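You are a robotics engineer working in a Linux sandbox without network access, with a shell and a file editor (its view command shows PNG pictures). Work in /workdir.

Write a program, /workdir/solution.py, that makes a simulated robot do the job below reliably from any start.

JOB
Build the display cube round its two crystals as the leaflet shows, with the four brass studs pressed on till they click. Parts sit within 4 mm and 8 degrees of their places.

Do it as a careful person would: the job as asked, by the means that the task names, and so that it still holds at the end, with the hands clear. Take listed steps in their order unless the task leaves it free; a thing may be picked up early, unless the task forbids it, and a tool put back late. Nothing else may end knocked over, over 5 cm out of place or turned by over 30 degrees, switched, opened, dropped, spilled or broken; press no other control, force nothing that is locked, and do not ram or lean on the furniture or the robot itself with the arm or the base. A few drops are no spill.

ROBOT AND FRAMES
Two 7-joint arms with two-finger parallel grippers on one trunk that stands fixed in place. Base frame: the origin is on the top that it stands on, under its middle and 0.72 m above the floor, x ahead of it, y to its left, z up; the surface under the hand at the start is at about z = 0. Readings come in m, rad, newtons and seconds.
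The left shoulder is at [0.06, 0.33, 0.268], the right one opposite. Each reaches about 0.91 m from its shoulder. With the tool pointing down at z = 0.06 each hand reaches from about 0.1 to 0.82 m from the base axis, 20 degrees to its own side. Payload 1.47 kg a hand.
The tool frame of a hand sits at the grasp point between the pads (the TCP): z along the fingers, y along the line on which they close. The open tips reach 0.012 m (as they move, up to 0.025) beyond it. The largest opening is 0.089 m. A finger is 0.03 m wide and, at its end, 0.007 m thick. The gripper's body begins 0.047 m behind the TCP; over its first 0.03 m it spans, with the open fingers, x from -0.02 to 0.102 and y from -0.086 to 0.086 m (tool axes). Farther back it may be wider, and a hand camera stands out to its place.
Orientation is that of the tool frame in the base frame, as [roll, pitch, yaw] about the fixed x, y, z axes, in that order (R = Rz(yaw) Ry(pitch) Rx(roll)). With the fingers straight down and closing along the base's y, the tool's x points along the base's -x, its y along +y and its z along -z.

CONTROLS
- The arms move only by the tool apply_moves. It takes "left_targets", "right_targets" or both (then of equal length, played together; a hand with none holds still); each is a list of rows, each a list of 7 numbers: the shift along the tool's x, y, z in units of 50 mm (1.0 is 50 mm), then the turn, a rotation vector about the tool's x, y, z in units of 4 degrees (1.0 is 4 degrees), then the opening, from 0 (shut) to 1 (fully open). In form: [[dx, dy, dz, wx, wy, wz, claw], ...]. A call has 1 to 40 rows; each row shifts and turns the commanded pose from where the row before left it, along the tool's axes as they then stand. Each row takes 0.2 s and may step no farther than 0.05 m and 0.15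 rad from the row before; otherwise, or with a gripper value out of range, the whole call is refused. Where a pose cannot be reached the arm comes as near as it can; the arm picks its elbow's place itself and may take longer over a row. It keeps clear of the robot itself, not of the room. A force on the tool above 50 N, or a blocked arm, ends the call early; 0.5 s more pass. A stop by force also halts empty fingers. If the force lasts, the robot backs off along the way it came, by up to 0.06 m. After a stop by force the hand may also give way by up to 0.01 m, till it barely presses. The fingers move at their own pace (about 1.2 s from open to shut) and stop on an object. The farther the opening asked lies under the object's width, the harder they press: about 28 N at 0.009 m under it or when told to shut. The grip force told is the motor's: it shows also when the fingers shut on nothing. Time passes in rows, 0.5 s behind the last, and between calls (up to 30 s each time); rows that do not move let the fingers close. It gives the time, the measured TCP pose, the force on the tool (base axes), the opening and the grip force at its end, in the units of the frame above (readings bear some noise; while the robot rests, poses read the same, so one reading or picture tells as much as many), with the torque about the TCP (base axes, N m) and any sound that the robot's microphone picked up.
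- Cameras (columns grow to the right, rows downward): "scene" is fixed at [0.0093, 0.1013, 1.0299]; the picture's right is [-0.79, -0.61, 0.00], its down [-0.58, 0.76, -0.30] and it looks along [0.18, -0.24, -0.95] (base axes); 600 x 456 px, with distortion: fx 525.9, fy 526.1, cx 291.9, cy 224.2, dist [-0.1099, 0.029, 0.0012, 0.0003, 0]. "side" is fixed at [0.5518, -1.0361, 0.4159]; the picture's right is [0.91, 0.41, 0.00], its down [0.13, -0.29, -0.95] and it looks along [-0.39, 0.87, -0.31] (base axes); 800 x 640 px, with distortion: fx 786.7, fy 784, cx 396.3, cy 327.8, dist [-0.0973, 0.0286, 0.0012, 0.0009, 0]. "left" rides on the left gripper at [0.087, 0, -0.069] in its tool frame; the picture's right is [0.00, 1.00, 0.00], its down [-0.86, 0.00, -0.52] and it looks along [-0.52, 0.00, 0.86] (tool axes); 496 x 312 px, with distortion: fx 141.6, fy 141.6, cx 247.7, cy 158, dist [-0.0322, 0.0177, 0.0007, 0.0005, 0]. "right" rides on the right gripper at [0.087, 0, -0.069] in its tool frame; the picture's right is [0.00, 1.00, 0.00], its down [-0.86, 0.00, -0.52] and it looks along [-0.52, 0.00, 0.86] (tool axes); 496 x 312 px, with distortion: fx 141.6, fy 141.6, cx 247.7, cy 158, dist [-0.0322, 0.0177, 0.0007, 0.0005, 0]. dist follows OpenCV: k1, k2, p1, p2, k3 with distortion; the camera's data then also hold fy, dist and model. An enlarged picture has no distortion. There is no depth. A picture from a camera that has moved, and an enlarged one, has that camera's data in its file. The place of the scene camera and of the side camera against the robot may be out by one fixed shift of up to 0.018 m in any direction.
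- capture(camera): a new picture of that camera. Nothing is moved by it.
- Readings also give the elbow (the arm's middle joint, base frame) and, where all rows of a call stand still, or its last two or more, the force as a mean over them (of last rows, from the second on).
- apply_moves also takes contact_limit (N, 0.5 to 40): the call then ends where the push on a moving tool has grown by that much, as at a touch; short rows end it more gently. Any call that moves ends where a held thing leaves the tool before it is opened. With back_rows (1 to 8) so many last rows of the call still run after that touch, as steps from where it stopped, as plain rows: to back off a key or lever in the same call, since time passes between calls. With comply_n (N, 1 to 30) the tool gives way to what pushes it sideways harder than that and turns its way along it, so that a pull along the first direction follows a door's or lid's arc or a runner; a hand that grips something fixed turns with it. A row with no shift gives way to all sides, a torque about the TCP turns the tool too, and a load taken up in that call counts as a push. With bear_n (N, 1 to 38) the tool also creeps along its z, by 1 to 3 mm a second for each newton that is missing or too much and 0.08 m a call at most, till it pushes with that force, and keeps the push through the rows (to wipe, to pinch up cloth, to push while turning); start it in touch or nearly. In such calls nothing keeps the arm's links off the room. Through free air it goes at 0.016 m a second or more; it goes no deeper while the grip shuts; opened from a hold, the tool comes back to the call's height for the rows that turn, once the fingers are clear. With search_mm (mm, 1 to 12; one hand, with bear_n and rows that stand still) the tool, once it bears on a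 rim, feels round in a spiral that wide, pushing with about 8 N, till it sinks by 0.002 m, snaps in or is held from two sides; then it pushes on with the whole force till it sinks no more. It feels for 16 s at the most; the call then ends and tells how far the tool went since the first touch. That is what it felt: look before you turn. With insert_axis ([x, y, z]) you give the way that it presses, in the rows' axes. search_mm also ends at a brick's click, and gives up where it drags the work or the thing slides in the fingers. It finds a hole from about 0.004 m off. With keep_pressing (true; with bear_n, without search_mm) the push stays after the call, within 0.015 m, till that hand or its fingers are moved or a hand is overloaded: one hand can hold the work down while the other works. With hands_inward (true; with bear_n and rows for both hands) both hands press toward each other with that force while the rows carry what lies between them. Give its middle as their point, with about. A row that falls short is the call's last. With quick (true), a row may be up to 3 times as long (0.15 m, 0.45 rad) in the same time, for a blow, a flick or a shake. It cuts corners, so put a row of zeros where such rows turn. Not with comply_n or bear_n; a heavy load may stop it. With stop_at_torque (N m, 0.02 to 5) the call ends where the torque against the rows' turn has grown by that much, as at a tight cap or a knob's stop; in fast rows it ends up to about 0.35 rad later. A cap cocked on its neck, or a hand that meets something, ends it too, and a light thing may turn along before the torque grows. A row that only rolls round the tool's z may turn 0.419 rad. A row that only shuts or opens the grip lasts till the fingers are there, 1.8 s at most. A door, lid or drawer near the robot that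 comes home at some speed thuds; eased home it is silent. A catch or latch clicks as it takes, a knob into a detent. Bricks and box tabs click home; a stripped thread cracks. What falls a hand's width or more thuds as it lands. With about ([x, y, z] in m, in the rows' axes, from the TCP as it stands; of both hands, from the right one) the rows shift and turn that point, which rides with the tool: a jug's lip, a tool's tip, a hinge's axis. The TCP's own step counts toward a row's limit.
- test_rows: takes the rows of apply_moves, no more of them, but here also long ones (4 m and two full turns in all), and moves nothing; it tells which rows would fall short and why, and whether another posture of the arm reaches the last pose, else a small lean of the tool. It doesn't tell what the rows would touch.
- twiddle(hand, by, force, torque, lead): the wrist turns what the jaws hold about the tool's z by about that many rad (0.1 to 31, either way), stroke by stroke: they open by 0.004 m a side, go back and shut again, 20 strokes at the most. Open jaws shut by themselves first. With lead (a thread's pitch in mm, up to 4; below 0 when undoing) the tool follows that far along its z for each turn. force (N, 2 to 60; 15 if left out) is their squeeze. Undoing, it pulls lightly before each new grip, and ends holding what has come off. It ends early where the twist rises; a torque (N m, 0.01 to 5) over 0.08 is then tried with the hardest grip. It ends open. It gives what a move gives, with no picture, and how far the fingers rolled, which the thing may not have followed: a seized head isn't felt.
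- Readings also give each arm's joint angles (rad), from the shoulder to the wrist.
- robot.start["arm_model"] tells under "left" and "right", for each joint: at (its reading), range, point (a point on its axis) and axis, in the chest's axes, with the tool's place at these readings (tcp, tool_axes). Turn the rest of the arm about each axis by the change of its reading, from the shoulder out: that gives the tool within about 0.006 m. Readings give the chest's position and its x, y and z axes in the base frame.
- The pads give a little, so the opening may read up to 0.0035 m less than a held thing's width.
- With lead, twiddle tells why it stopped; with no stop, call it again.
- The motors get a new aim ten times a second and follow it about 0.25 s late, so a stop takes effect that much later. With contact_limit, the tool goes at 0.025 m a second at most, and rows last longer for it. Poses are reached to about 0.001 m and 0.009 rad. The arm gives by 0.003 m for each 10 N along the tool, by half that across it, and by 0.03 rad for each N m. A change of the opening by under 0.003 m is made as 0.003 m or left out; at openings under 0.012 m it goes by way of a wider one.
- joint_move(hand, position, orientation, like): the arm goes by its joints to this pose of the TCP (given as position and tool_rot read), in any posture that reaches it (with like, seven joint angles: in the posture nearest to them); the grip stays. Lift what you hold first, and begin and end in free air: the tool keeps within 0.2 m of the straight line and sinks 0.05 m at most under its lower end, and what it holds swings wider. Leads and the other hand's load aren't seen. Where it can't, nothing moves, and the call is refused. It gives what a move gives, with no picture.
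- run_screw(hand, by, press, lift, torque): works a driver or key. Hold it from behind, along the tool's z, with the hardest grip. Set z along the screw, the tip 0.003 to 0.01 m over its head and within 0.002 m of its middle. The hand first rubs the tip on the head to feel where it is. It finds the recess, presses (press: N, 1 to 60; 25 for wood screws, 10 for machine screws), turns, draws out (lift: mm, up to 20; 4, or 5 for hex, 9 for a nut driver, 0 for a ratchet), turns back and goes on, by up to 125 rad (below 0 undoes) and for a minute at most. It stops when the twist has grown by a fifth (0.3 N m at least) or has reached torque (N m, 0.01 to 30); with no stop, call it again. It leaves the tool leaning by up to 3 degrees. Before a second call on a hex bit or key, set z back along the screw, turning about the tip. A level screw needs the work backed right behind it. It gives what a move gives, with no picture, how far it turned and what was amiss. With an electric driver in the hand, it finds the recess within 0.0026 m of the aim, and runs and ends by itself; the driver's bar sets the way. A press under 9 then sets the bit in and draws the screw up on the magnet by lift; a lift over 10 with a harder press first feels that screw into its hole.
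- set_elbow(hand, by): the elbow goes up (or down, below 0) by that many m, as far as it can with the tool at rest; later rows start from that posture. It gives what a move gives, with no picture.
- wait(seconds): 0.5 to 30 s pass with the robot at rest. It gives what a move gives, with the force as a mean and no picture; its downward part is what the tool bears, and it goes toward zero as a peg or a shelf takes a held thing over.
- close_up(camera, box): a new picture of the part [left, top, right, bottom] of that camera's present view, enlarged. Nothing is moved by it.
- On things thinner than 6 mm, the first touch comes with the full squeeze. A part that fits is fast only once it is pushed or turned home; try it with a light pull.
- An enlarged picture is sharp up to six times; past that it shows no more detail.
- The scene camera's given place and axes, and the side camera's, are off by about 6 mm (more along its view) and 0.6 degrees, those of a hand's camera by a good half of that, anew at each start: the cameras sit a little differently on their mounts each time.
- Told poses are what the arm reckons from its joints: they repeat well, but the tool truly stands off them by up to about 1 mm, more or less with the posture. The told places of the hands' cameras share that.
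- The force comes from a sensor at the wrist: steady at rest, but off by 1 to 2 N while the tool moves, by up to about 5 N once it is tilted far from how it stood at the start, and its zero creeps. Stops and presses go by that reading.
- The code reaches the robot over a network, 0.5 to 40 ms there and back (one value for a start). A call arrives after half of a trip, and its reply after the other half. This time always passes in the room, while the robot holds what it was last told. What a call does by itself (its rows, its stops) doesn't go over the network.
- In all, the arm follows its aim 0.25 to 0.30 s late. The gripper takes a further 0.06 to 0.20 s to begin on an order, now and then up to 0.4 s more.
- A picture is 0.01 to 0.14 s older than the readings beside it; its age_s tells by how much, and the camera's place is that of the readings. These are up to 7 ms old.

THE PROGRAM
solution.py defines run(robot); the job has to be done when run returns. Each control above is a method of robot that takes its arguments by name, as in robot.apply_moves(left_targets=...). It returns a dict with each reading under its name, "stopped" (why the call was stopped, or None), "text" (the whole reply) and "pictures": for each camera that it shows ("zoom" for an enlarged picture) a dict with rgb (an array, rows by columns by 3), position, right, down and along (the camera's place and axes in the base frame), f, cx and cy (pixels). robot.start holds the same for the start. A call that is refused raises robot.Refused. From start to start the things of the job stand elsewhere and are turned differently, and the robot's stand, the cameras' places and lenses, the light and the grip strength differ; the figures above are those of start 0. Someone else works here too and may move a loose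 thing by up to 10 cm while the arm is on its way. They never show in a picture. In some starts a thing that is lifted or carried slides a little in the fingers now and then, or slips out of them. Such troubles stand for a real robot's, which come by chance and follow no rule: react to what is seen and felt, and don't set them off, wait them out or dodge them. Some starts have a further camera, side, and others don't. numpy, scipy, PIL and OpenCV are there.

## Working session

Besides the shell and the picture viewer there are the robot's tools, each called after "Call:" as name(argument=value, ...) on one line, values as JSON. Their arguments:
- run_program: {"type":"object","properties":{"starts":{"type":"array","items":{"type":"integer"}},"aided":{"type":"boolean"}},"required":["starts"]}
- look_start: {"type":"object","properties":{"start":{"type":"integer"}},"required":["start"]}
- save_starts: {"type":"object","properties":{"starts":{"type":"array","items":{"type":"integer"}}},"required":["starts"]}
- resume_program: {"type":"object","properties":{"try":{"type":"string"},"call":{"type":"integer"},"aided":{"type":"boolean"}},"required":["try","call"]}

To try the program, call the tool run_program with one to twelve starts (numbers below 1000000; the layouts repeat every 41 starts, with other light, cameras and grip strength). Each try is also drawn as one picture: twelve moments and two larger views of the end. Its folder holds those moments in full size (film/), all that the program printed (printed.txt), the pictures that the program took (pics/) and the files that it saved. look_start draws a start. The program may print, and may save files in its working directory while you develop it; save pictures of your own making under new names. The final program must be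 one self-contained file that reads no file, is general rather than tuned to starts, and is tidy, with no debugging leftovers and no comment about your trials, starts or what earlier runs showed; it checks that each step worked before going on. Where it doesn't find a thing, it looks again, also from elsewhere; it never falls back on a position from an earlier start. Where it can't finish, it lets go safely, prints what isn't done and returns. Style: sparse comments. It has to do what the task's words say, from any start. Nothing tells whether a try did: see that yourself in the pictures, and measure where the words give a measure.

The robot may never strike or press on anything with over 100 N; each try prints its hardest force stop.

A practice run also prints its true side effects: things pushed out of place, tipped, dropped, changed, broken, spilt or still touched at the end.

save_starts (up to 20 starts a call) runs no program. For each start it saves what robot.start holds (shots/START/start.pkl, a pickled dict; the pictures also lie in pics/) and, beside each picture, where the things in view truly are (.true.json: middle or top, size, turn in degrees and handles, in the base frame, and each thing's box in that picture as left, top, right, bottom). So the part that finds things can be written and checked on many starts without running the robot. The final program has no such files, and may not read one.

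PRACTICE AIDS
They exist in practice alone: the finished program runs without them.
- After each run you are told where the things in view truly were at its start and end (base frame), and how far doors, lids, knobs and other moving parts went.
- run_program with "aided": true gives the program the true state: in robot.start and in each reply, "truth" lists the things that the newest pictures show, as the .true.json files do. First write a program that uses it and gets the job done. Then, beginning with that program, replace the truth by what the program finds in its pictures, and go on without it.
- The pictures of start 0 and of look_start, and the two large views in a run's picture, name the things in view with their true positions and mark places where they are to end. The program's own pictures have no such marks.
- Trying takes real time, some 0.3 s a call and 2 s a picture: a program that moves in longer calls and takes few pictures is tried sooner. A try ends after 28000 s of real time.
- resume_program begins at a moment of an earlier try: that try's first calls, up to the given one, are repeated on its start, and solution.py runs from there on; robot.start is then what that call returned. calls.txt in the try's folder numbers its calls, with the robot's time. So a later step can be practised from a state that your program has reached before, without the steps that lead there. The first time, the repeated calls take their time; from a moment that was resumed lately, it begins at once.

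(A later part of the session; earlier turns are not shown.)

```bash
cd /workdir && cat src/e_parts.py src/f_world.py src/h_move.py
```

```text
# ---------------------------------------------------------------- the kit

FLOOR, RIM = .018, .04  # heights of the plinth's top and of its channels
RING_X, RING_Y = .031, -.008
SIDE_X, BACK_Y, TAB_Y = .0782, .0555, .032
GLASS, PANE_HEIGHT, MIRROR_HEIGHT = .005, .1, .112
CLIP_BODY, CLIP_TOP = .016, .03
RACK_FLOOR = .01
SLOTS = [flat(0, .1, np.pi / 2, RACK_FLOOR), flat(-.04, -.05, 0, RACK_FLOOR), flat(.04, -.05, 0, RACK_FLOOR)]
LEAFLET = frame((0, -.0955, 0), rot([1.08, 0, 0]))  # its face: x across, y up the page


def plinth_shape():
    slab = brick(.199, .135, 0, FLOOR)
    channels = [brick(.012, .0976, FLOOR, RIM, x=x) for x in (-SIDE_X, SIDE_X)]
    channels.append(brick(.1366, .012, FLOOR, RIM, y=BACK_Y))
    edges = slab.edges("any", lowest=1)[:4] + [e for c in channels for e in loop(c.rings[1], "bright")]
    for x in (-RING_X, RING_X):
        edges += loop(circle(.0172, .0251, x, RING_Y), "bright") + loop(circle(.0135, .0251, x, RING_Y), "bright", -1)
    return Shape(channels + [slab], edges, .0031)


def crystal_shape(cue, *profile):
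    body = turned(*profile)
    return Shape([body, turned((.0125, 0), (.0125, .009))], body.edges(cue, lowest=1), .002)


def stud_shape():
    body = turned((.00615, 0), (.008, .0021), (.008, .011), (.0055, .0157))
    return Shape([body], body.edges("warm") + loop(body.rings[-1], "any"), .0012)


def clip_shape():
    body = brick(.0132, .02, 0, CLIP_BODY)
    pin = turned((.0025, CLIP_BODY), (.0025, .026), (.0008, CLIP_TOP))
    return Shape([body, pin], body.edges("any", lowest=1) + loop(body.rings[1], "any") + pin.edges("any", lowest=3)
                 + loop(circle(.0008, CLIP_TOP, n=8), "any"), .001)


def pane_shape(length, height, tabs_at=()):
    tabs = [Solid(oblong(GLASS, .012, height, y=y), oblong(GLASS, .012, .1076, y=y), oblong(.003, .01, .1088, y=y))
            for y in tabs_at]
    pane = brick(GLASS, length, .024, height)
    edges = [e for tab in tabs for e in tab.edges("teal", lowest=1)]
    edges += loop(pane.rings[1], "teal") + pane.edges("teal", lowest=2)
    return Shape(tabs, edges, .002, [pane]) if tabs else Shape([pane], edges, .0025)


def foot_shape(kind):
    pane = brick(GLASS, kind.body[0][1], 0, PANE_HEIGHT)
    return Shape([pane], pane.edges("teal"), .004, least=12)


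def top_shape():
    pane, knob = brick(.188, .104, 0, GLASS), turned((.008, GLASS), (.01, .01), (.01, .025), (.008, .027))
    edges = pane.edges("teal") + loop(knob.rings[-1], "any")
    edges += [e for x in (-.078, .078) for y in (-TAB_Y, TAB_Y) for e in loop(circle(.0061, GLASS, x, y), "bright", -1)]
    return Shape([knob], edges, .004, [pane])


def rack_shape():
    board = brick(.19, .26, 0, RACK_FLOOR)
    rims = [put(T, oblong(GLASS, *size)) for T, size in zip(SLOTS, ((.13, MIRROR_HEIGHT), *[(.09, PANE_HEIGHT)] * 2))]
    return Shape([board], board.edges("warm") + [e for rim in rims for e in loop(rim, "teal")], .006)


def leaflet_shape():
    page, normal = put(LEAFLET, oblong(.421, .299, 0, y=.1495)), LEAFLET[:3, 2]
    edges = [(a, b, normal, normal, np.cross(b - a, normal), False, "any") for a, b in zip(page, np.roll(page, -1, 0))]
    return Shape([], edges, .012, [Solid(oblong(.42, .193, 0), oblong(.42, .01, .265, y=.05))])


class Kind:
    """body: boxes as size x, size y, from z, to z, rounding; depth: how far the part sinks into its place."""

    def __init__(self, name, shape, body, count=1, depth=0.0, grips=(), spare_grips=()):
        self.name, self.shape, self.body, self.count = name, shape, body, count
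        self.depth, self.grips, self.spare_grips = depth, grips, spare_grips
        self.height = max(b[3] for b in body)
        self.radius = max(np.hypot(b[0] / 2 - b[4], b[1] / 2 - b[4]) + b[4] for b in body)
        self.round = body[0][4] > 0
        self.upright_pane = self.height > .1 > self.radius
        self.lift = max(self.height + .015, .06)
        self.tilts = (0, .25, -.25, .5) if self.upright_pane else (0, .2, -.2)

    def balls(self):
        grids = [np.meshgrid(*[np.linspace(a, b, int((b - a) / .02) + 2)
                               for a, b in ((-x / 2 + r / 2, x / 2 - r / 2), (-y / 2 + r / 2, y / 2 - r / 2),
                                            (z0 + .004, z1))], [.0085]) for x, y, z0, z1, r in self.body]
        return np.vstack([np.stack(g, -1).reshape(-1, 4) for g in grids])


# The hand's yaw on the part (None for any), the part's width there, heights of the finger tips and the grip's middle.
Grip = namedtuple("Grip", "yaw width tips hold")
ACROSS, ALONG = np.pi / 2, 0.0

PLINTH = Kind("plinth", plinth_shape(), [(.2, .136, 0, .025, 0)])
RACK = Kind("rack", rack_shape(), [(.19, .26, 0, .028, 0)])
SHEET = Kind("leaflet", leaflet_shape(), [(.42, .193, 0, .265, 0)])
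TALL = Kind("tall crystal", crystal_shape("purple", (.01285, .009), (.0144, .0306), (.0122, .0514), (.001, .0697)),
            [(.029, .029, 0, .07, .0145)], 1, .007, [Grip(None, .0285, .016, .033)])
SQUAT = Kind("squat crystal", crystal_shape("warm", (.012, .0093), (.0188, .0212), (.0187, .0315), (.009, .0426)),
             [(.038, .038, 0, .043, .019)], 1, .007, [Grip(None, .0375, .013, .028)])
MIRROR = Kind("mirror", pane_shape(.13, MIRROR_HEIGHT), [(GLASS, .13, 0, MIRROR_HEIGHT, 0)], 1, .022,
              [Grip(ACROSS, GLASS, .076, .096)])
SIDE = Kind("side pane", pane_shape(.09, PANE_HEIGHT, (-TAB_Y, TAB_Y)), [(GLASS, .09, 0, .109, 0)], 2, .022,
            [Grip(ACROSS, GLASS, .066, .086)])
CLIP = Kind("clip", clip_shape(), [(.0132, .02, 0, CLIP_BODY, 0), (.005, .005, 0, CLIP_TOP, .0025)], 4, .009,
            [Grip(ACROSS, .0132, .003, .01), Grip(ALONG, .02, .003, .01)], [Grip(None, .005, .018, .024)])
TOP = Kind("top pane", top_shape(), [(.188, .104, 0, GLASS, 0), (.02, .02, 0, .027, .01)], 1, .014,
           [Grip(ACROSS, .022, .008, .018)], [Grip(None, .022, .008, .018)])
STUD = Kind("stud", stud_shape(), [(.016, .016, 0, .016, .008)], 4, .009, [Grip(None, .016, .0025, .009)])


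class Part:
    def __init__(self, kind, pose):
        self.kind, self.pose = kind, pose
        self.placed = False

    @property
    def at(self):
        return self.pose[:3, 3]

    def corners(self):
        return put(self.pose, self.kind.shape.corners)

    def blocks(self):
        T = self.pose
        if self.kind is SHEET:
            return [block(T @ LEAFLET, (0, .14, -.076), (.43, .33, .16))]
        blocks = [block(T, (0, 0, (z0 + z1) / 2), (x, y, z1 - z0), r) for x, y, z0, z1, r in self.kind.body]
        if self.kind is PLINTH:
            blocks += [block(T, (x, 0, RIM / 2), (.012, .097, RIM)) for x in (-SIDE_X, SIDE_X)]
            blocks += [block(T, (0, BACK_Y, RIM / 2), (.136, .012, RIM))]
        return blocks


def grasp(grip, yaw, tilt):
    """The tool's pose in the part's frame; a tilted hand takes a low part nearer to the fingers' lower corner."""
    R = down(yaw, tilt)
    aside = .009 * min(abs(tilt) / .5, 1) if grip.hold - grip.tips < .012 else 0.0
    back = (grip.hold - grip.tips - (.015 - aside) * np.sin(abs(tilt))) / np.cos(tilt)
    return frame(grip.hold * UP - R @ vec(-np.sign(tilt) * aside, 0, tip_of(grip.width) - back), R)


# ---------------------------------------------------------------- the work place

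# tool: the tool in the part's frame; away: the straight way out from there; posture: the arm at that way's far end.
Way = namedtuple("Way", "cost arm grip yaw tilt tool away opening posture")


class Bench:
    """The robot, the things round it, and the ways to reach them."""

    def __init__(self, robot):
        self.robot = robot
        self.arms = left, right = [Arm(robot, name) for name in HANDS]
        left.other, right.other = right, left
        shoulders = [arm.kin.shoulder for arm in self.arms]
        left.stand = right.stand = self.stand = stand_blocks(shoulders)
        left.guard = right.guard = guard_balls(shoulders)
        self.parts, self.builders = [], []
        self.rng = np.random.default_rng(0)

    def every(self, kind):
        return [p for p in self.parts if p.kind is kind]

    def the(self, kind):
        return next(iter(self.every(kind)), None)

    def holder(self, part):
        return next((arm for arm in self.arms if arm.load and arm.load.part is part), None)

    def shift(self, part, pose):
        """Notes a part's new pose; what is built on the plinth goes along with that."""
        change = pose @ inv(part.pose)
        for p in self.parts:
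            if p is part or (p.placed and part.kind is PLINTH):
                p.pose = change @ p.pose

    def blinds(self, view, posture=None):
        """The robot as balls that may hide things from this camera."""
        balls = [[.006 - .224 * z, 0, .1 + z, .034] for z in np.arange(0, .7, .03)]
        balls += [[-.14, 0, .8, .09], [0, 0, .02, .056], [0, 0, .07, .05]]
        balls += [[x, 0, .1, .036] for x in (-.07, -.035, .03, .055)]
        for arm in self.arms:
            x, y, _ = arm.kin.shoulder
            balls += [[x, y, z, .056] for z in (.04, .08, .12, .16)] + [[x, y, 0, .07], [x - .065, y, .025, .04]]
            balls += list((arm.body(posture)[:len(LINK)] if arm is view.arm else arm.body()) + [0, 0, 0, .008])
            if arm.load:
                load, T = arm.load.part.kind.balls(), view.tool if arm is view.arm else arm.T
                balls += list(np.c_[put(T @ arm.load.pose, load[:, :3]), load[:, 3] + .005])
        balls = np.array(balls)
        return balls[norm(balls[:, :3] - view.T[:3, 3]) > balls[:, 3] + .01]

    def walls(self):
        """Bounds the work place, which lies before the leaflet: what is behind and beside it is kept clear of."""
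        blocks = [block(frame(), (-1.35, 0, 0), (2, 6, 4))]
        if self.the(SHEET) is None:
            return blocks + [block(frame(), (1.6, 0, 0), (2, 6, 4)), block(frame(), (0, 1.47, 0), (6, 2, 4))]
        T = self.the(SHEET).pose
        left = min(-.6, put(inv(T), self.arms[0].kin.shoulder)[0] - .14)
        return blocks + [block(T, (0, 1.1, 0), (6, 2, 4)), block(T, (left - 1, 0, 0), (2, 6, 4)),
                         block(T, (1.66, 0, 0), (2, 3, .32)), block(T, (1.55, 0, 0), (2, .26, .62))]

    def obstacles(self, without=None, above=0.0):
        blocks = [b for p in self.parts if p is not without and not self.holder(p) for b in p.blocks()] + self.walls()
        return [b for b in blocks if inv(b[0])[2, 3] + np.abs(b[0][:3, 2]) @ b[1] > above]

    def resting(self, arm):
        """A folded posture, turned as far out of the other arm's way as the room allows."""
        q = np.tile(vec(0, -.5, 0, 1.9, 0, 1.74, 0), (9, 1))
        q[:, 0] = np.linspace(-1.2, .4, 9)
        space = Space(arm, self.obstacles(), MAX_GAP, alone=True)
        return q[np.argmax(np.minimum(space.room(q), .012))]

    def way(self, arm, part, pose, grip, yaws, tilt, tight=False):
        """The best way for this hand to come in on the part standing at pose, or None."""
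        opening = grip.width + (.009 if tight else .016)
        space = Space(arm, self.obstacles(part, pose[2, 3] + grip.tips - .001), opening,
                      margin=.0015 if tight else .004, other=self.resting(arm.other))
        tools = np.array([grasp(grip, yaw, tilt) for yaw in yaws])
        free = np.flatnonzero(space.hand_room(pose @ tools) > 0)
        if not len(free) or norm(pose[:2, 3] - arm.kin.shoulder[:2]) > .9:
            return None
        for i, q, cost in space.postures(pose @ tools[free], arm.q)[:10]:
            goal = pose @ tools[free[i]]
            slanted = [-goal[:3, 2]] if abs(tilt) > .25 and not (part.placed or part.kind.upright_pane) else []
            for direction in [UP] + slanted:
                away = part.kind.lift * direction
                outside = space.slide(q, moved(goal, away))
                if outside is not None:
                    return Way(cost, arm, grip, yaws[free[i]], tilt, tools[free[i]], away, opening, outside)
        return None

    @staticmethod
    def yaws(yaw, tight=False):
        return np.linspace(0, 2 * np.pi, 36 if tight else 12, False) if yaw is None else [yaw, yaw + np.pi]

    def carry_plan(self, part, target, arms, tight=False, relay=False):
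        """The best way to pick the part such that the same grip can also set it down at target."""
        kind, best, price = part.kind, None, np.inf
        for tilt in (0, .3, -.3, .55, .8, 1) + tight * (-.45, -.6, .7, .9, 1.1) if relay else kind.tilts:
            for arm in arms:
                for rank, grip in enumerate([*kind.grips, *(kind.spare_grips if relay else ())]):
                    extra = 2 * abs(tilt) + .5 * rank
                    pick = extra + .4 < price and self.way(arm, part, part.pose, grip, self.yaws(grip.yaw, tight),
                                                           tilt, tight)
                    if not pick or pick.cost + extra + .2 > price:
                        continue
                    place = self.way(arm, part, target, grip, self.yaws(None if relay else grip.yaw), tilt, tight)
                    if place and pick.cost + place.cost + extra < price:
                        best, price = pick, pick.cost + place.cost + extra
        return best

    def free_spots(self, part):
        """Open places on the table, the roomiest near the plinth first."""
        x, y = np.meshgrid(np.arange(-.42, .48, .02), np.arange(-.5, -.14, .02))
        spots = put(self.the(SHEET).pose, np.c_[x.ravel(), y.ravel(), np.full(x.size, .004)])
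        room = np.min([distance(b, spots) for b in self.obstacles(part) + self.stand], 0) - part.kind.radius
        folded = np.min([norm(spots[:, :2] - at) for at in ([0, 0], *[a.kin.shoulder[:2] for a in self.arms])], 0)
        worth = np.minimum(room, .06) + .3 * np.minimum(folded, .22) - .05 * norm(spots - self.the(PLINTH).at)
        chosen = []
        for k in np.argsort(-worth):
            if room[k] > .02 and all(norm(spots[k] - c) > .05 for c in chosen):
                chosen.append(spots[k])
        return [flat(*c[:2]) for c in chosen[:6]]

    def relay_plan(self, part, target, tight):
        """For a part that no one grip can bring to its place: a way to pick it, and a spot to take it from anew."""
        home = part.pose
        for spot in self.free_spots(part):
            part.pose = spot
            onward = self.carry_plan(part, target, self.builders)
            part.pose = home
            pick = onward and self.carry_plan(part, spot, self.arms, tight, relay=True)
            if pick:
                return pick, spot
        return None, None

    def plan(self, part, target):
        """A way to pick the part, and the spot where it must first be set down, if any."""
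        for tight in (False, True):
            pick, spot = self.carry_plan(part, target, self.builders, tight), None
            if not pick and not part.kind.upright_pane:
                pick, spot = self.relay_plan(part, target, tight)
            if pick:
                return pick, spot
        raise Trouble(f"no hand can take the {part.kind.name}")


# ---------------------------------------------------------------- moving about

class Mover(Bench):
    def space(self, arm, margin):
        load = None
        if arm.load:
            load = arm.load.part.kind.balls()
            load[:, :3] = put(arm.load.pose, load[:, :3])
        return Space(arm, self.obstacles(arm.load and arm.load.part), load=load, margin=margin)

    def confirm_hold(self, arm):
        if arm.load and not arm.holding():
            part, arm.load = arm.load.part, None
            part.pose = flat(*arm.T[:2, 3])
            log("  DROPPED", part.kind.name, mm(arm.T), arm.reply["stopped"])  # DEBUG
            raise Lost(part)

    def travel(self, arm, posture):
        """Takes the arm, with what it holds, to this posture by a clear route."""
        for _ in range(4):
            path = (self.space(arm, .012).route(arm.q, posture, self.rng)
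                    or self.space(arm, .006).route(arm.q, posture, self.rng))
            if path is None:
                break
            there = arm.swing(path, self.space(arm, .006))
            self.confirm_hold(arm)
            if there:
                return
        arm.shunned.append(posture)
        raise NoWay(f"the {arm.name} arm finds no way")

    def rise(self, arm):
        """Takes the hand straight up from among the things, as far as that is clear."""
        for height in (.2, .16, .12):
            goal = moved(arm.T, (height - arm.T[2, 3]) * UP)
            if height > arm.T[2, 3] + .01 and self.space(arm, 0).slide(arm.q, goal) is not None:
                arm.glide(goal)
                return

    def make_room(self, arm):
        rest = self.resting(arm.other)
        if np.abs(arm.other.q - rest).max() > .2:
            if Space(arm.other, []).room(rest)[0] < .01:
                self.travel(arm, self.resting(arm))
            self.travel(arm.other, rest)

    def stations(self, arm):
        """Postures from which the camera sees the plinth from all round, from near and far."""
        space = Space(arm, self.obstacles(), MAX_GAP, margin=.012, other=self.resting(arm.other))
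        near, over, far = (0, vec(.05, 0, .085)), (.6, vec(0, 0, .15)), (.3, vec(-.05, 0, .29))
        chosen = []
        for k, first in enumerate((near, over, far, near, over, near, far, over)):
            goals = [frame(self.the(PLINTH).at + (RIM + rise) * UP - R @ back, R)
                     for tilt, back in (first, near, over) for rise in (0, .04)
                     for R in [down(k * np.pi / 4 + d, tilt) for d in (0, .3, -.3)]]
            found = space.postures(goals, chosen[-1] if chosen else arm.q)
            chosen += [min(found, key=lambda f: f[2] + .1 * f[0])[1]] if found else []
        return chosen

    def calibrate(self, arm):
        """Finds how the hand's camera sits on its mount, by looking at the plinth from several sides."""
        plinth = self.the(PLINTH)
        stations = self.stations(arm)
        if len(stations) < 4:
            return
        self.make_room(arm)
        arm.grip(MAX_GAP)
        sights, known = [], plinth.pose
        for posture in sorted(stations, key=lambda q: q[6]):
            self.travel(arm, posture)
            view = arm.zoom(round_about(plinth.corners(), .005))
            _, pose = sweep(PLINTH.shape, [view], plinth.pose, .021, .003, np.radians([-4, 0, 4]))
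            pose, quality = fit(PLINTH.shape, [view], pose, (.01, .01, .006, .01, .01, .05),
                                (.006, .004, .003, .002, .001))
            snap("cal", view, (PLINTH.shape, pose))  # DEBUG
            log("cal", arm.name, mm(pose), round(quality, 2))  # DEBUG
            if quality < .7:
                raise Lost(plinth)
            sights.append((view, match(PLINTH.shape, view, pose, .001)))
            plinth.pose = flat(*pose[:2, 3], yaw_of(pose))
        spread = vec(.004, .004, .004, .008, .008, .008, .01, .01, .001, .002, .002, .05)

        def errors(x):
            pose, mount = plinth.pose @ nudge(x[6:] * spread[6:]), nudge(x[:6] * spread[:6])
            return np.concatenate([.3 * x] + [.3 * misfit(v, pose, m, v.told @ mount) for v, m in sights])

        best = least_squares(errors, np.zeros(12), loss="soft_l1", f_scale=.5)
        log("mount", best.x * spread * 1e3, np.median(np.abs(best.fun)) / .3, np.percentile(np.abs(best.fun), 90) / .3)  # DEBUG
        if np.percentile(np.abs(best.fun), 85) > .3 * 1.6:
            raise Lost(plinth)
        arm.mount = best.x[:6] * spread[:6]
        seen = plinth.pose @ nudge(best.x[6:] * spread[6:])
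        shift = seen[:3, 3] - known[:3, 3]
        if not self.builders or norm(shift) > .005:
            shift[:2] = 0
        arm.bias = arm.bias + shift
        arm.T, arm.aim = moved(arm.T, -shift), moved(arm.aim, -shift)
        plinth.pose = flat(*(seen[:3, 3] - shift)[:2], yaw_of(seen))
        log("bias", arm.bias * 1e3, mm(plinth.pose))  # DEBUG
        self.builders.append(arm)
```

```bash
cd /workdir && cat src/i_job.py
```

```text
# ---------------------------------------------------------------- handling parts

class Load:
    def __init__(self, part, way, pose):
        self.part, self.way, self.pose, self.home = part, way, pose, part.pose
        self.across = 1 if way.grip.yaw == ALONG else 0  # the part's axis along which the fingers close
        self.box = self.view = self.taken = None  # its picture and pose when it was taken
        self.slide = 0.0


class Handler(Finder):
    def sight(self, arm, part):
        """Measures a loose part from where the hand is; tells whether it is there."""
        kind = part.kind
        view = arm.zoom(round_about(part.corners(), .012))
        turns = [0] if kind.round else np.radians(np.arange(-90, 90, 7.5) if kind is CLIP else [-4, -2, 0, 2, 4])
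        reach, give = .012, (.003, .003, 1e-5, 1e-4, 1e-4, 1e-4 if kind.round else .06)
        if kind.upright_pane:
            reach, give = (.01, 0), (.003, 1e-4, 1e-5, 1e-4, .02, .06)
        score, pose = sweep(kind.shape, [view], part.pose, reach, .001, turns)
        pose, quality = fit(kind.shape, [view], pose, give)
        snap("sight " + kind.name, view, (kind.shape, pose))  # DEBUG
        log("  sight", kind.name, mm(pose), "off", mm(inv(part.pose) @ pose), round(score, 2), round(quality, 2), terr(kind, pose))  # DEBUG
        if quality > .45:
            part.pose = pose
        return quality > .45

    def pick(self, part, target):
        """Takes the part up; gives the arm, and the spot where the part must first be set down, if any."""
        kind = part.kind
        for _ in range(5):
            way, spot = self.plan(part, target)
            arm = way.arm
            log("pick", kind.name, arm.name, way.tilt, way.grip.width, round(way.opening - way.grip.width, 3), "relay" if spot is not None else "", max(a.reply["time"] for a in self.arms))  # DEBUG
            self.make_room(arm)
            arm.grip(way.opening)
            self.travel(arm, way.posture)
            planned = part.pose
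            if not self.sight(arm, part):
                arm.shunned.append(way.posture)
                raise Lost(part)
            if norm(planned[:3, 3] - part.at) < .004 and norm(turn_between(planned, part.pose)) < .08:
                break
        goal = part.pose @ way.tool
        outside = moved(goal, way.away)
        if arm.glide(outside) and arm.glide(goal, contact_limit=6):
            arm.grip(0)
            if kind.round:
                part.pose = part.pose @ flat(0, 0, way.yaw - ACROSS)
            arm.load = Load(part, way, inv(arm.T) @ part.pose)
        log("  gap", arm.gap, arm.force, mm(inv(goal) @ arm.T), arm.reply["stopped"])  # DEBUG
        if not (arm.load and arm.holding()):
            arm.load = None
            arm.shunned.append(way.posture)
            arm.grip(way.opening)
            arm.glide(outside)
            raise Lost(part)
        self.centre_load(arm)
        arm.glide(outside, step=.012)
        log("  lifted", arm.gap, arm.force, arm.reply["stopped"])  # DEBUG
        self.confirm_hold(arm)
        return arm, spot

    def centre_load(self, arm):
        """The fingers square the part up and centre it; the picture tells where along them it lies."""
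        load = arm.load
        kind, side = load.part.kind, load.across
        pose = load.pose.copy()
        pose[1, 3] = 0
        axis = pose[:3, side] * np.sign(pose[1, side])
        if load.way.grip.yaw is not None or kind.round:
            pose[:3, :3] = rot(np.cross(axis, [0, 1, 0])) @ pose[:3, :3]
        load.box = arm.camera_at(arm.T).box_round(round_about(load.part.corners(), .008))
        load.view = arm.view(load.box)
        give = vec(.001, 1e-5 if kind.upright_pane else .001, 1e-5, 1e-4, 1e-4, 1e-4)
        give[side] = .0005
        seen, quality = fit(kind.shape, [load.view], arm.T @ pose, give)
        snap("grip " + kind.name, load.view, (kind.shape, seen))  # DEBUG
        log("  grip", mm(inv(arm.T @ pose) @ seen), round(quality, 2), terr(kind, seen))  # DEBUG
        load.pose = inv(arm.T) @ seen if quality > .45 else pose
        load.taken = arm.T @ load.pose

    def check_load(self, arm):
        """Notes how far the part has slid in the fingers."""
        self.confirm_hold(arm)
        load = arm.load
        view = arm.view(load.box)
        slide, alike = slide_between(load.part.kind.shape, load.taken, load.view, view)
        if alike > .3:
            load.pose = inv(arm.T) @ moved(arm.T @ load.pose, (load.slide - slide) * UP)
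            load.slide = slide
        snap("load " + load.part.kind.name, view, (load.part.kind.shape, arm.T @ load.pose))  # DEBUG
        log("  load", round(slide * 1e3, 1), round(alike, 2), arm.gap, terr(load.part.kind, arm.T @ load.pose))  # DEBUG

    def check_foot(self, arm):
        """Measures the foot of a pane that hangs from the fingers."""
        kind, pose = arm.load.part.kind, arm.T @ arm.load.pose
        shape, ends = foot_shape(kind), put(pose, np.outer([-.5, .5], [0, kind.body[0][1], 0]))
        view = arm.zoom(ends[[np.argmin(norm(ends - put(arm.T, arm.eye[:3, 3])))]])
        _, seen = sweep(shape, [view], pose, (.001, .009), .0005)
        seen, quality = fit(shape, [view], seen, (.0005, .002, 1e-5, 1e-5, 1e-5, 1e-5), (.001, .0007))
        snap("foot " + kind.name, view, (shape, seen))  # DEBUG
        log("  foot", mm(inv(pose) @ seen), round(quality, 2), terr(kind, seen))  # DEBUG
        if quality > .5:
            arm.load.pose = inv(arm.T) @ seen

    def bring(self, arm, target, any_turn=False):
        """Carries the load to above its place; gives the part's turn there and the way out."""
        load = arm.load
        grip, part = load.way.grip, load.part
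        self.make_room(arm)
        yaws = self.yaws(None if any_turn else grip.yaw)
        way = (self.way(arm, part, target, grip, yaws, load.way.tilt)
               or self.way(arm, part, target, grip, yaws, load.way.tilt, tight=True))
        if not way:
            raise Stuck(f"the {part.kind.name} can't be brought to its place")
        self.travel(arm, way.posture)
        return flat(0, 0, way.yaw - (ACROSS if part.kind.round else load.way.yaw)), way

    def let_go(self, arm, way):
        load = arm.load
        arm.press(arm.T, 1)
        self.confirm_hold(arm)
        load.part.pose = arm.T @ load.pose
        arm.grip(way.opening)
        arm.load = None
        arm.glide(moved(arm.aim, way.away), step=.012)

    def set_down(self, arm, spot):
        part = arm.load.part
        turn, way = self.bring(arm, spot, any_turn=not part.kind.upright_pane)
        self.check_load(arm)
        goal = spot @ turn @ inv(arm.load.pose)
        arm.glide(moved(goal, (.026 if part.kind.upright_pane else .008) * UP))
        arm.glide(moved(goal, -.005 * UP), step=.001, contact_limit=3)
        log("  set down", mm(inv(spot @ turn) @ arm.T @ arm.load.pose), arm.force, arm.reply["stopped"])  # DEBUG
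        self.let_go(arm, way)
        part.pose = flat(*part.at[:2], yaw_of(part.pose), spot[2, 3])

    def put_aside(self, arm):
        """Sets the load down again: a pane in its slot, anything else on an open spot or where it came from."""
        load = arm.load
        for spot in ([] if load.part.kind.upright_pane else self.free_spots(load.part)) + [load.home]:
            try:
                return self.set_down(arm, spot)
            except (Stuck, NoWay):
                continue
        raise Trouble(f"there is nowhere to put the {load.part.kind.name}")


# ---------------------------------------------------------------- the job

class Place:
    """Where one part belongs: on the part of another place, or midway between several."""

    def __init__(self, kind, bases, offset):
        self.kind, self.bases, self.offset, self.part = kind, bases, offset, None

    def pose(self):
        poses = [base.part.pose @ self.offset for base in self.bases]
        at = np.array([T[:3, 3] for T in poses])
        if len(poses) == 1:
            return flat(*at[0, :2], yaw_of(poses[0]), at[0, 2])
        along = at[2:].mean(0) - at[:2].mean(0)
        return flat(*at.mean(0)[:2], np.arctan2(along[1], along[0]), at[:, 2].mean())


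class Job(Handler):
    def __init__(self, robot):
        super().__init__(robot)
        self.ground = ground = Place(PLINTH, [], None)
        sides = [Place(SIDE, [ground], flat(x, 0, 0, FLOOR)) for x in (-SIDE_X, SIDE_X)]
        clips = [Place(CLIP, [side], flat(0, y, 0, PANE_HEIGHT)) for side in sides for y in (-TAB_Y, TAB_Y)]
        self.places = [Place(TALL, [ground], flat(-RING_X, RING_Y, 0, FLOOR)),
                       Place(SQUAT, [ground], flat(RING_X, RING_Y, 0, FLOOR)),
                       Place(MIRROR, [ground], flat(0, BACK_Y, np.pi / 2, FLOOR)), *sides, *clips,
                       Place(TOP, clips, flat(0, 0, 0, CLIP_BODY)),
                       *[Place(STUD, [clip], flat(0, 0, 0, CLIP_BODY + GLASS)) for clip in clips]]

    def screens(self, arm, without=None):
        found = [(s, p.pose) for p in self.parts if p.placed and p is not without for s in p.kind.shape.solids]
        if arm.load and arm.load.part is not without:
            found += [(s, arm.T @ arm.load.pose) for s in arm.load.part.kind.shape.solids]
        return found

    def measure(self, arm, part, view, reach):
        """Measures the plinth, or a part that is already on it; tells whether it was seen."""
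        kind, screens, windows = part.kind, self.screens(arm, part), (.0015, .001, .0007)
        give = {PLINTH: vec(.001, .001, 1e-5, 1e-5, 1e-5, .005), SIDE: vec(.0005, .001, 1e-5, 1e-5, .015, .005),
                CLIP: vec(.002, .002, 1e-5, 1e-5, 1e-5, .02), TOP: vec(.002, .002, .001, .005, .005, .01)
                }.get(kind, vec(.001, .001, .001, .01, .01, 1e-5 if kind.round else .01))
        if kind.upright_pane and abs(put(inv(part.pose), view.T[:3, 3])[0]) < .03:
            give[1], reach = 1e-5, (reach, 0)
        pose, quality = fit(kind.shape, [view], part.pose, give, windows, screens)
        _, start = sweep(kind.shape, [view], part.pose, reach, .001, screens=screens)
        other, merit = fit(kind.shape, [view], start, give, windows, screens)
        if merit > quality + .12:
            pose, quality = other, merit
        snap("measure " + kind.name, view, (kind.shape, pose))  # DEBUG
        log("  measure", kind.name, mm(inv(self.the(PLINTH).pose) @ pose), round(quality, 2), terr(kind, pose))  # DEBUG
        if quality > .4:
            self.shift(part, pose)
        return quality > .4

    def fit_in(self, arm, place):
        part, plinth = arm.load.part, self.the(PLINTH)
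        kind = part.kind
        turn, way = self.bring(arm, place.pose())
        if not self.measure(arm, plinth, arm.zoom(plinth.corners()), .006):
            arm.shunned.append(way.posture)
            raise Lost(plinth)
        play = .0035 if kind is STUD else .002
        arm.heard = ""

        def goal(height):
            return moved(place.pose() @ flat(*aside) @ turn @ inv(arm.load.pose), height * UP)

        def short():
            self.confirm_hold(arm)
            log("  at", mm(inv(place.pose() @ turn) @ arm.T @ arm.load.pose), arm.force, arm.gap)  # DEBUG
            if (arm.T @ arm.load.pose)[2, 3] - place.pose()[2, 3] > play:
                self.check_load(arm)
            return (arm.T @ arm.load.pose)[2, 3] - place.pose()[2, 3]

        for aside in .0013 * vec([0, 0], [0, 0], [0, 1], [0, -1], [1, 0], [-1, 0], [1, 1], [-1, -1], [1, -1], [-1, 1]):
            arm.glide(goal(kind.depth + .018), contact_limit=6)
            self.check_load(arm)
            if kind.upright_pane:
                self.check_foot(arm)
            view = arm.zoom(round_about(np.vstack([base.part.corners() for base in place.bases]), .005))
            for base in place.bases:
                self.measure(arm, base.part, view, .003)
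            arm.glide(goal(kind.depth + .016), step=.006)
            arm.glide(goal(-.003), step=.001, contact_limit=3)
            if kind.upright_pane:
                if short() < kind.depth - .004:
                    arm.bear_down(goal(0), 3)
                    break
            elif short() < kind.depth - .002 or kind in SMALL:
                arm.bear_down(goal(0), 4)
                arm.bear_down(goal(0), 7)
                if short() > play + .001 and kind in SMALL:
                    arm.feel_in(10)
                if short() < play:
                    break
            log("  MISSED")  # DEBUG
            arm.glide(moved(arm.aim, .015 * UP), step=.005)
        else:
            arm.glide(goal(kind.lift), step=.012)
            raise Stuck(f"the {kind.name} doesn't go in")
        self.let_go(arm, way)
        part.pose = moved(part.pose, (place.pose()[2, 3] - part.at[2]) * UP)
        self.measure(arm, part, arm.zoom(round_about(part.corners(), .01)), .003)
        if kind.upright_pane:
            self.inspect(arm, part, place)
        if kind is STUD:
            self.click_home(arm, part)
        part.placed, place.part = True, part

    def inspect(self, arm, pane, place):
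        """Looks at a pane from the side, to see that it stands square in its channel and where along it."""
        plinth = self.the(PLINTH)
        sides = [down(yaw_of(pane.pose) + a + b, tilt) for b in (0, .4, -.4) for tilt in (0, .3) for a in (0, np.pi)]
        goals = [frame(pane.at + .06 * UP - R @ vec(.06, 0, .145), R) for R in sides]
        found = self.space(arm, .012).postures(goals, arm.q)
        if not found:
            return
        arm.grip(MAX_GAP)
        self.travel(arm, min(found, key=lambda f: f[2] + .05 * f[0])[1])
        self.measure(arm, plinth, arm.zoom(plinth.corners()), .003)
        view, shape, screens = arm.zoom(round_about(pane.corners(), .015)), pane.kind.shape, self.screens(arm)
        seat = place.pose() @ flat(0, 0, np.pi * (abs(wrap(yaw_of(pane.pose) - yaw_of(place.pose()))) > 1))
        pose, quality = fit(shape, [view], seat, (.0003, .002, 1e-5, 1e-5, .015, .005), screens=screens)
        _, start = sweep(shape, [view], moved(seat, .011 * UP), .012, .002, np.radians(range(-14, 15, 2)), screens, (1, 2))
        other, merit = fit(shape, [view], start, (.0003, .002, .002, .03, .01, .005), (.003, .002, .001, .0007), screens)
        snap("inspect", view, (shape, pose))  # DEBUG
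        log("  inspect", mm(inv(seat) @ pose), round(quality, 2), terr(pane.kind, pose), mm(inv(seat) @ other), round(merit, 2))  # DEBUG
        if merit > max(quality + .15, .45) and (lean_of(other) > .05 or other[2, 3] > seat[2, 3] + .005):
            pane.pose = other
            raise Stuck(f"the {pane.kind.name} isn't down in its channel")
        if quality > .4:
            pane.pose = pose

    def click_home(self, arm, stud):
        """Presses the stud on with the shut fingertips."""
        R, above = arm.aim[:3, :3], arm.aim
        for _ in range(2):
            if "snap" in arm.heard:
                return
            pose = frame(stud.at + STUD.height * UP - tip_of(0) * R[:, 2], R)
            arm.grip(0)
            arm.glide(moved(pose, .012 * UP))
            arm.glide(moved(pose, -.004 * UP), step=.002, contact_limit=4)
            log("  touch", mm(inv(pose) @ arm.T), arm.force)  # DEBUG
            for force in (7, 13, 19, 25, 31, 36):
                arm.press(pose, force)
                log("  press", force, mm(inv(pose) @ arm.T), arm.force)  # DEBUG
                if "snap" in arm.heard:
                    break
            arm.press(pose, 1)
            arm.glide(above)
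            arm.grip(.04)
            self.measure(arm, stud, arm.zoom(round_about(stud.corners(), .01)), .003)
        if "snap" not in arm.heard:
            raise Stuck("the stud doesn't click")

    def install(self, place):
        arm = next((a for a in self.arms if a.load), None)
        for _ in range(3):
            if arm is None:
                loose = [p for p in self.every(place.kind) if not p.placed]
                arm, spot = self.pick(min(loose, key=lambda p: norm(p.at - place.pose()[:3, 3])), place.pose())
                if spot is not None:
                    self.set_down(arm, spot)
                    arm = None
        if arm:
            self.fit_in(arm, place)

    def recover(self, trouble):
        if isinstance(trouble, Lost):
            tell(self.robot, trouble.part.kind.name)  # DEBUG
            self.find_again(trouble.part)
        elif isinstance(trouble, Stuck):
            for arm in self.arms:
                if arm.load:
                    self.put_aside(arm)

    def build(self):
        self.prepare()
        self.ground.part = self.the(PLINTH)
        for place in self.places:
            trouble = None
            for _ in range(8):
                try:
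                    self.recover(trouble)
                    self.install(place)
                    trouble = None
                except (Lost, Stuck, NoWay) as new:
                    log("LOST" if isinstance(new, Lost) else "TROUBLE", new)  # DEBUG
                    trouble = new
                if place.part:
                    break
            else:
                raise trouble or Trouble(f"the {place.kind.name} doesn't get to its place")

    def stand_back(self):
        """Sets down what a hand still holds and takes both hands away."""
        for arm in sorted(self.arms, key=lambda a: a.load is None):
            try:
                if arm.load:
                    self.put_aside(arm)
                self.rise(arm)
                self.make_room(arm.other)
            except Trouble as trouble:
                print(trouble)


def run(robot):
    robot = Spy(robot)  # DEBUG
    job = Job(robot)
    try:
        job.build()
    except (Trouble, robot.Refused) as trouble:
        print("stopped:", trouble)
    job.stand_back()
    left = [place.kind.name for place in job.places if place.part is None]
    print("not done: " + ", ".join(left) if left else "the cube is built")
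```

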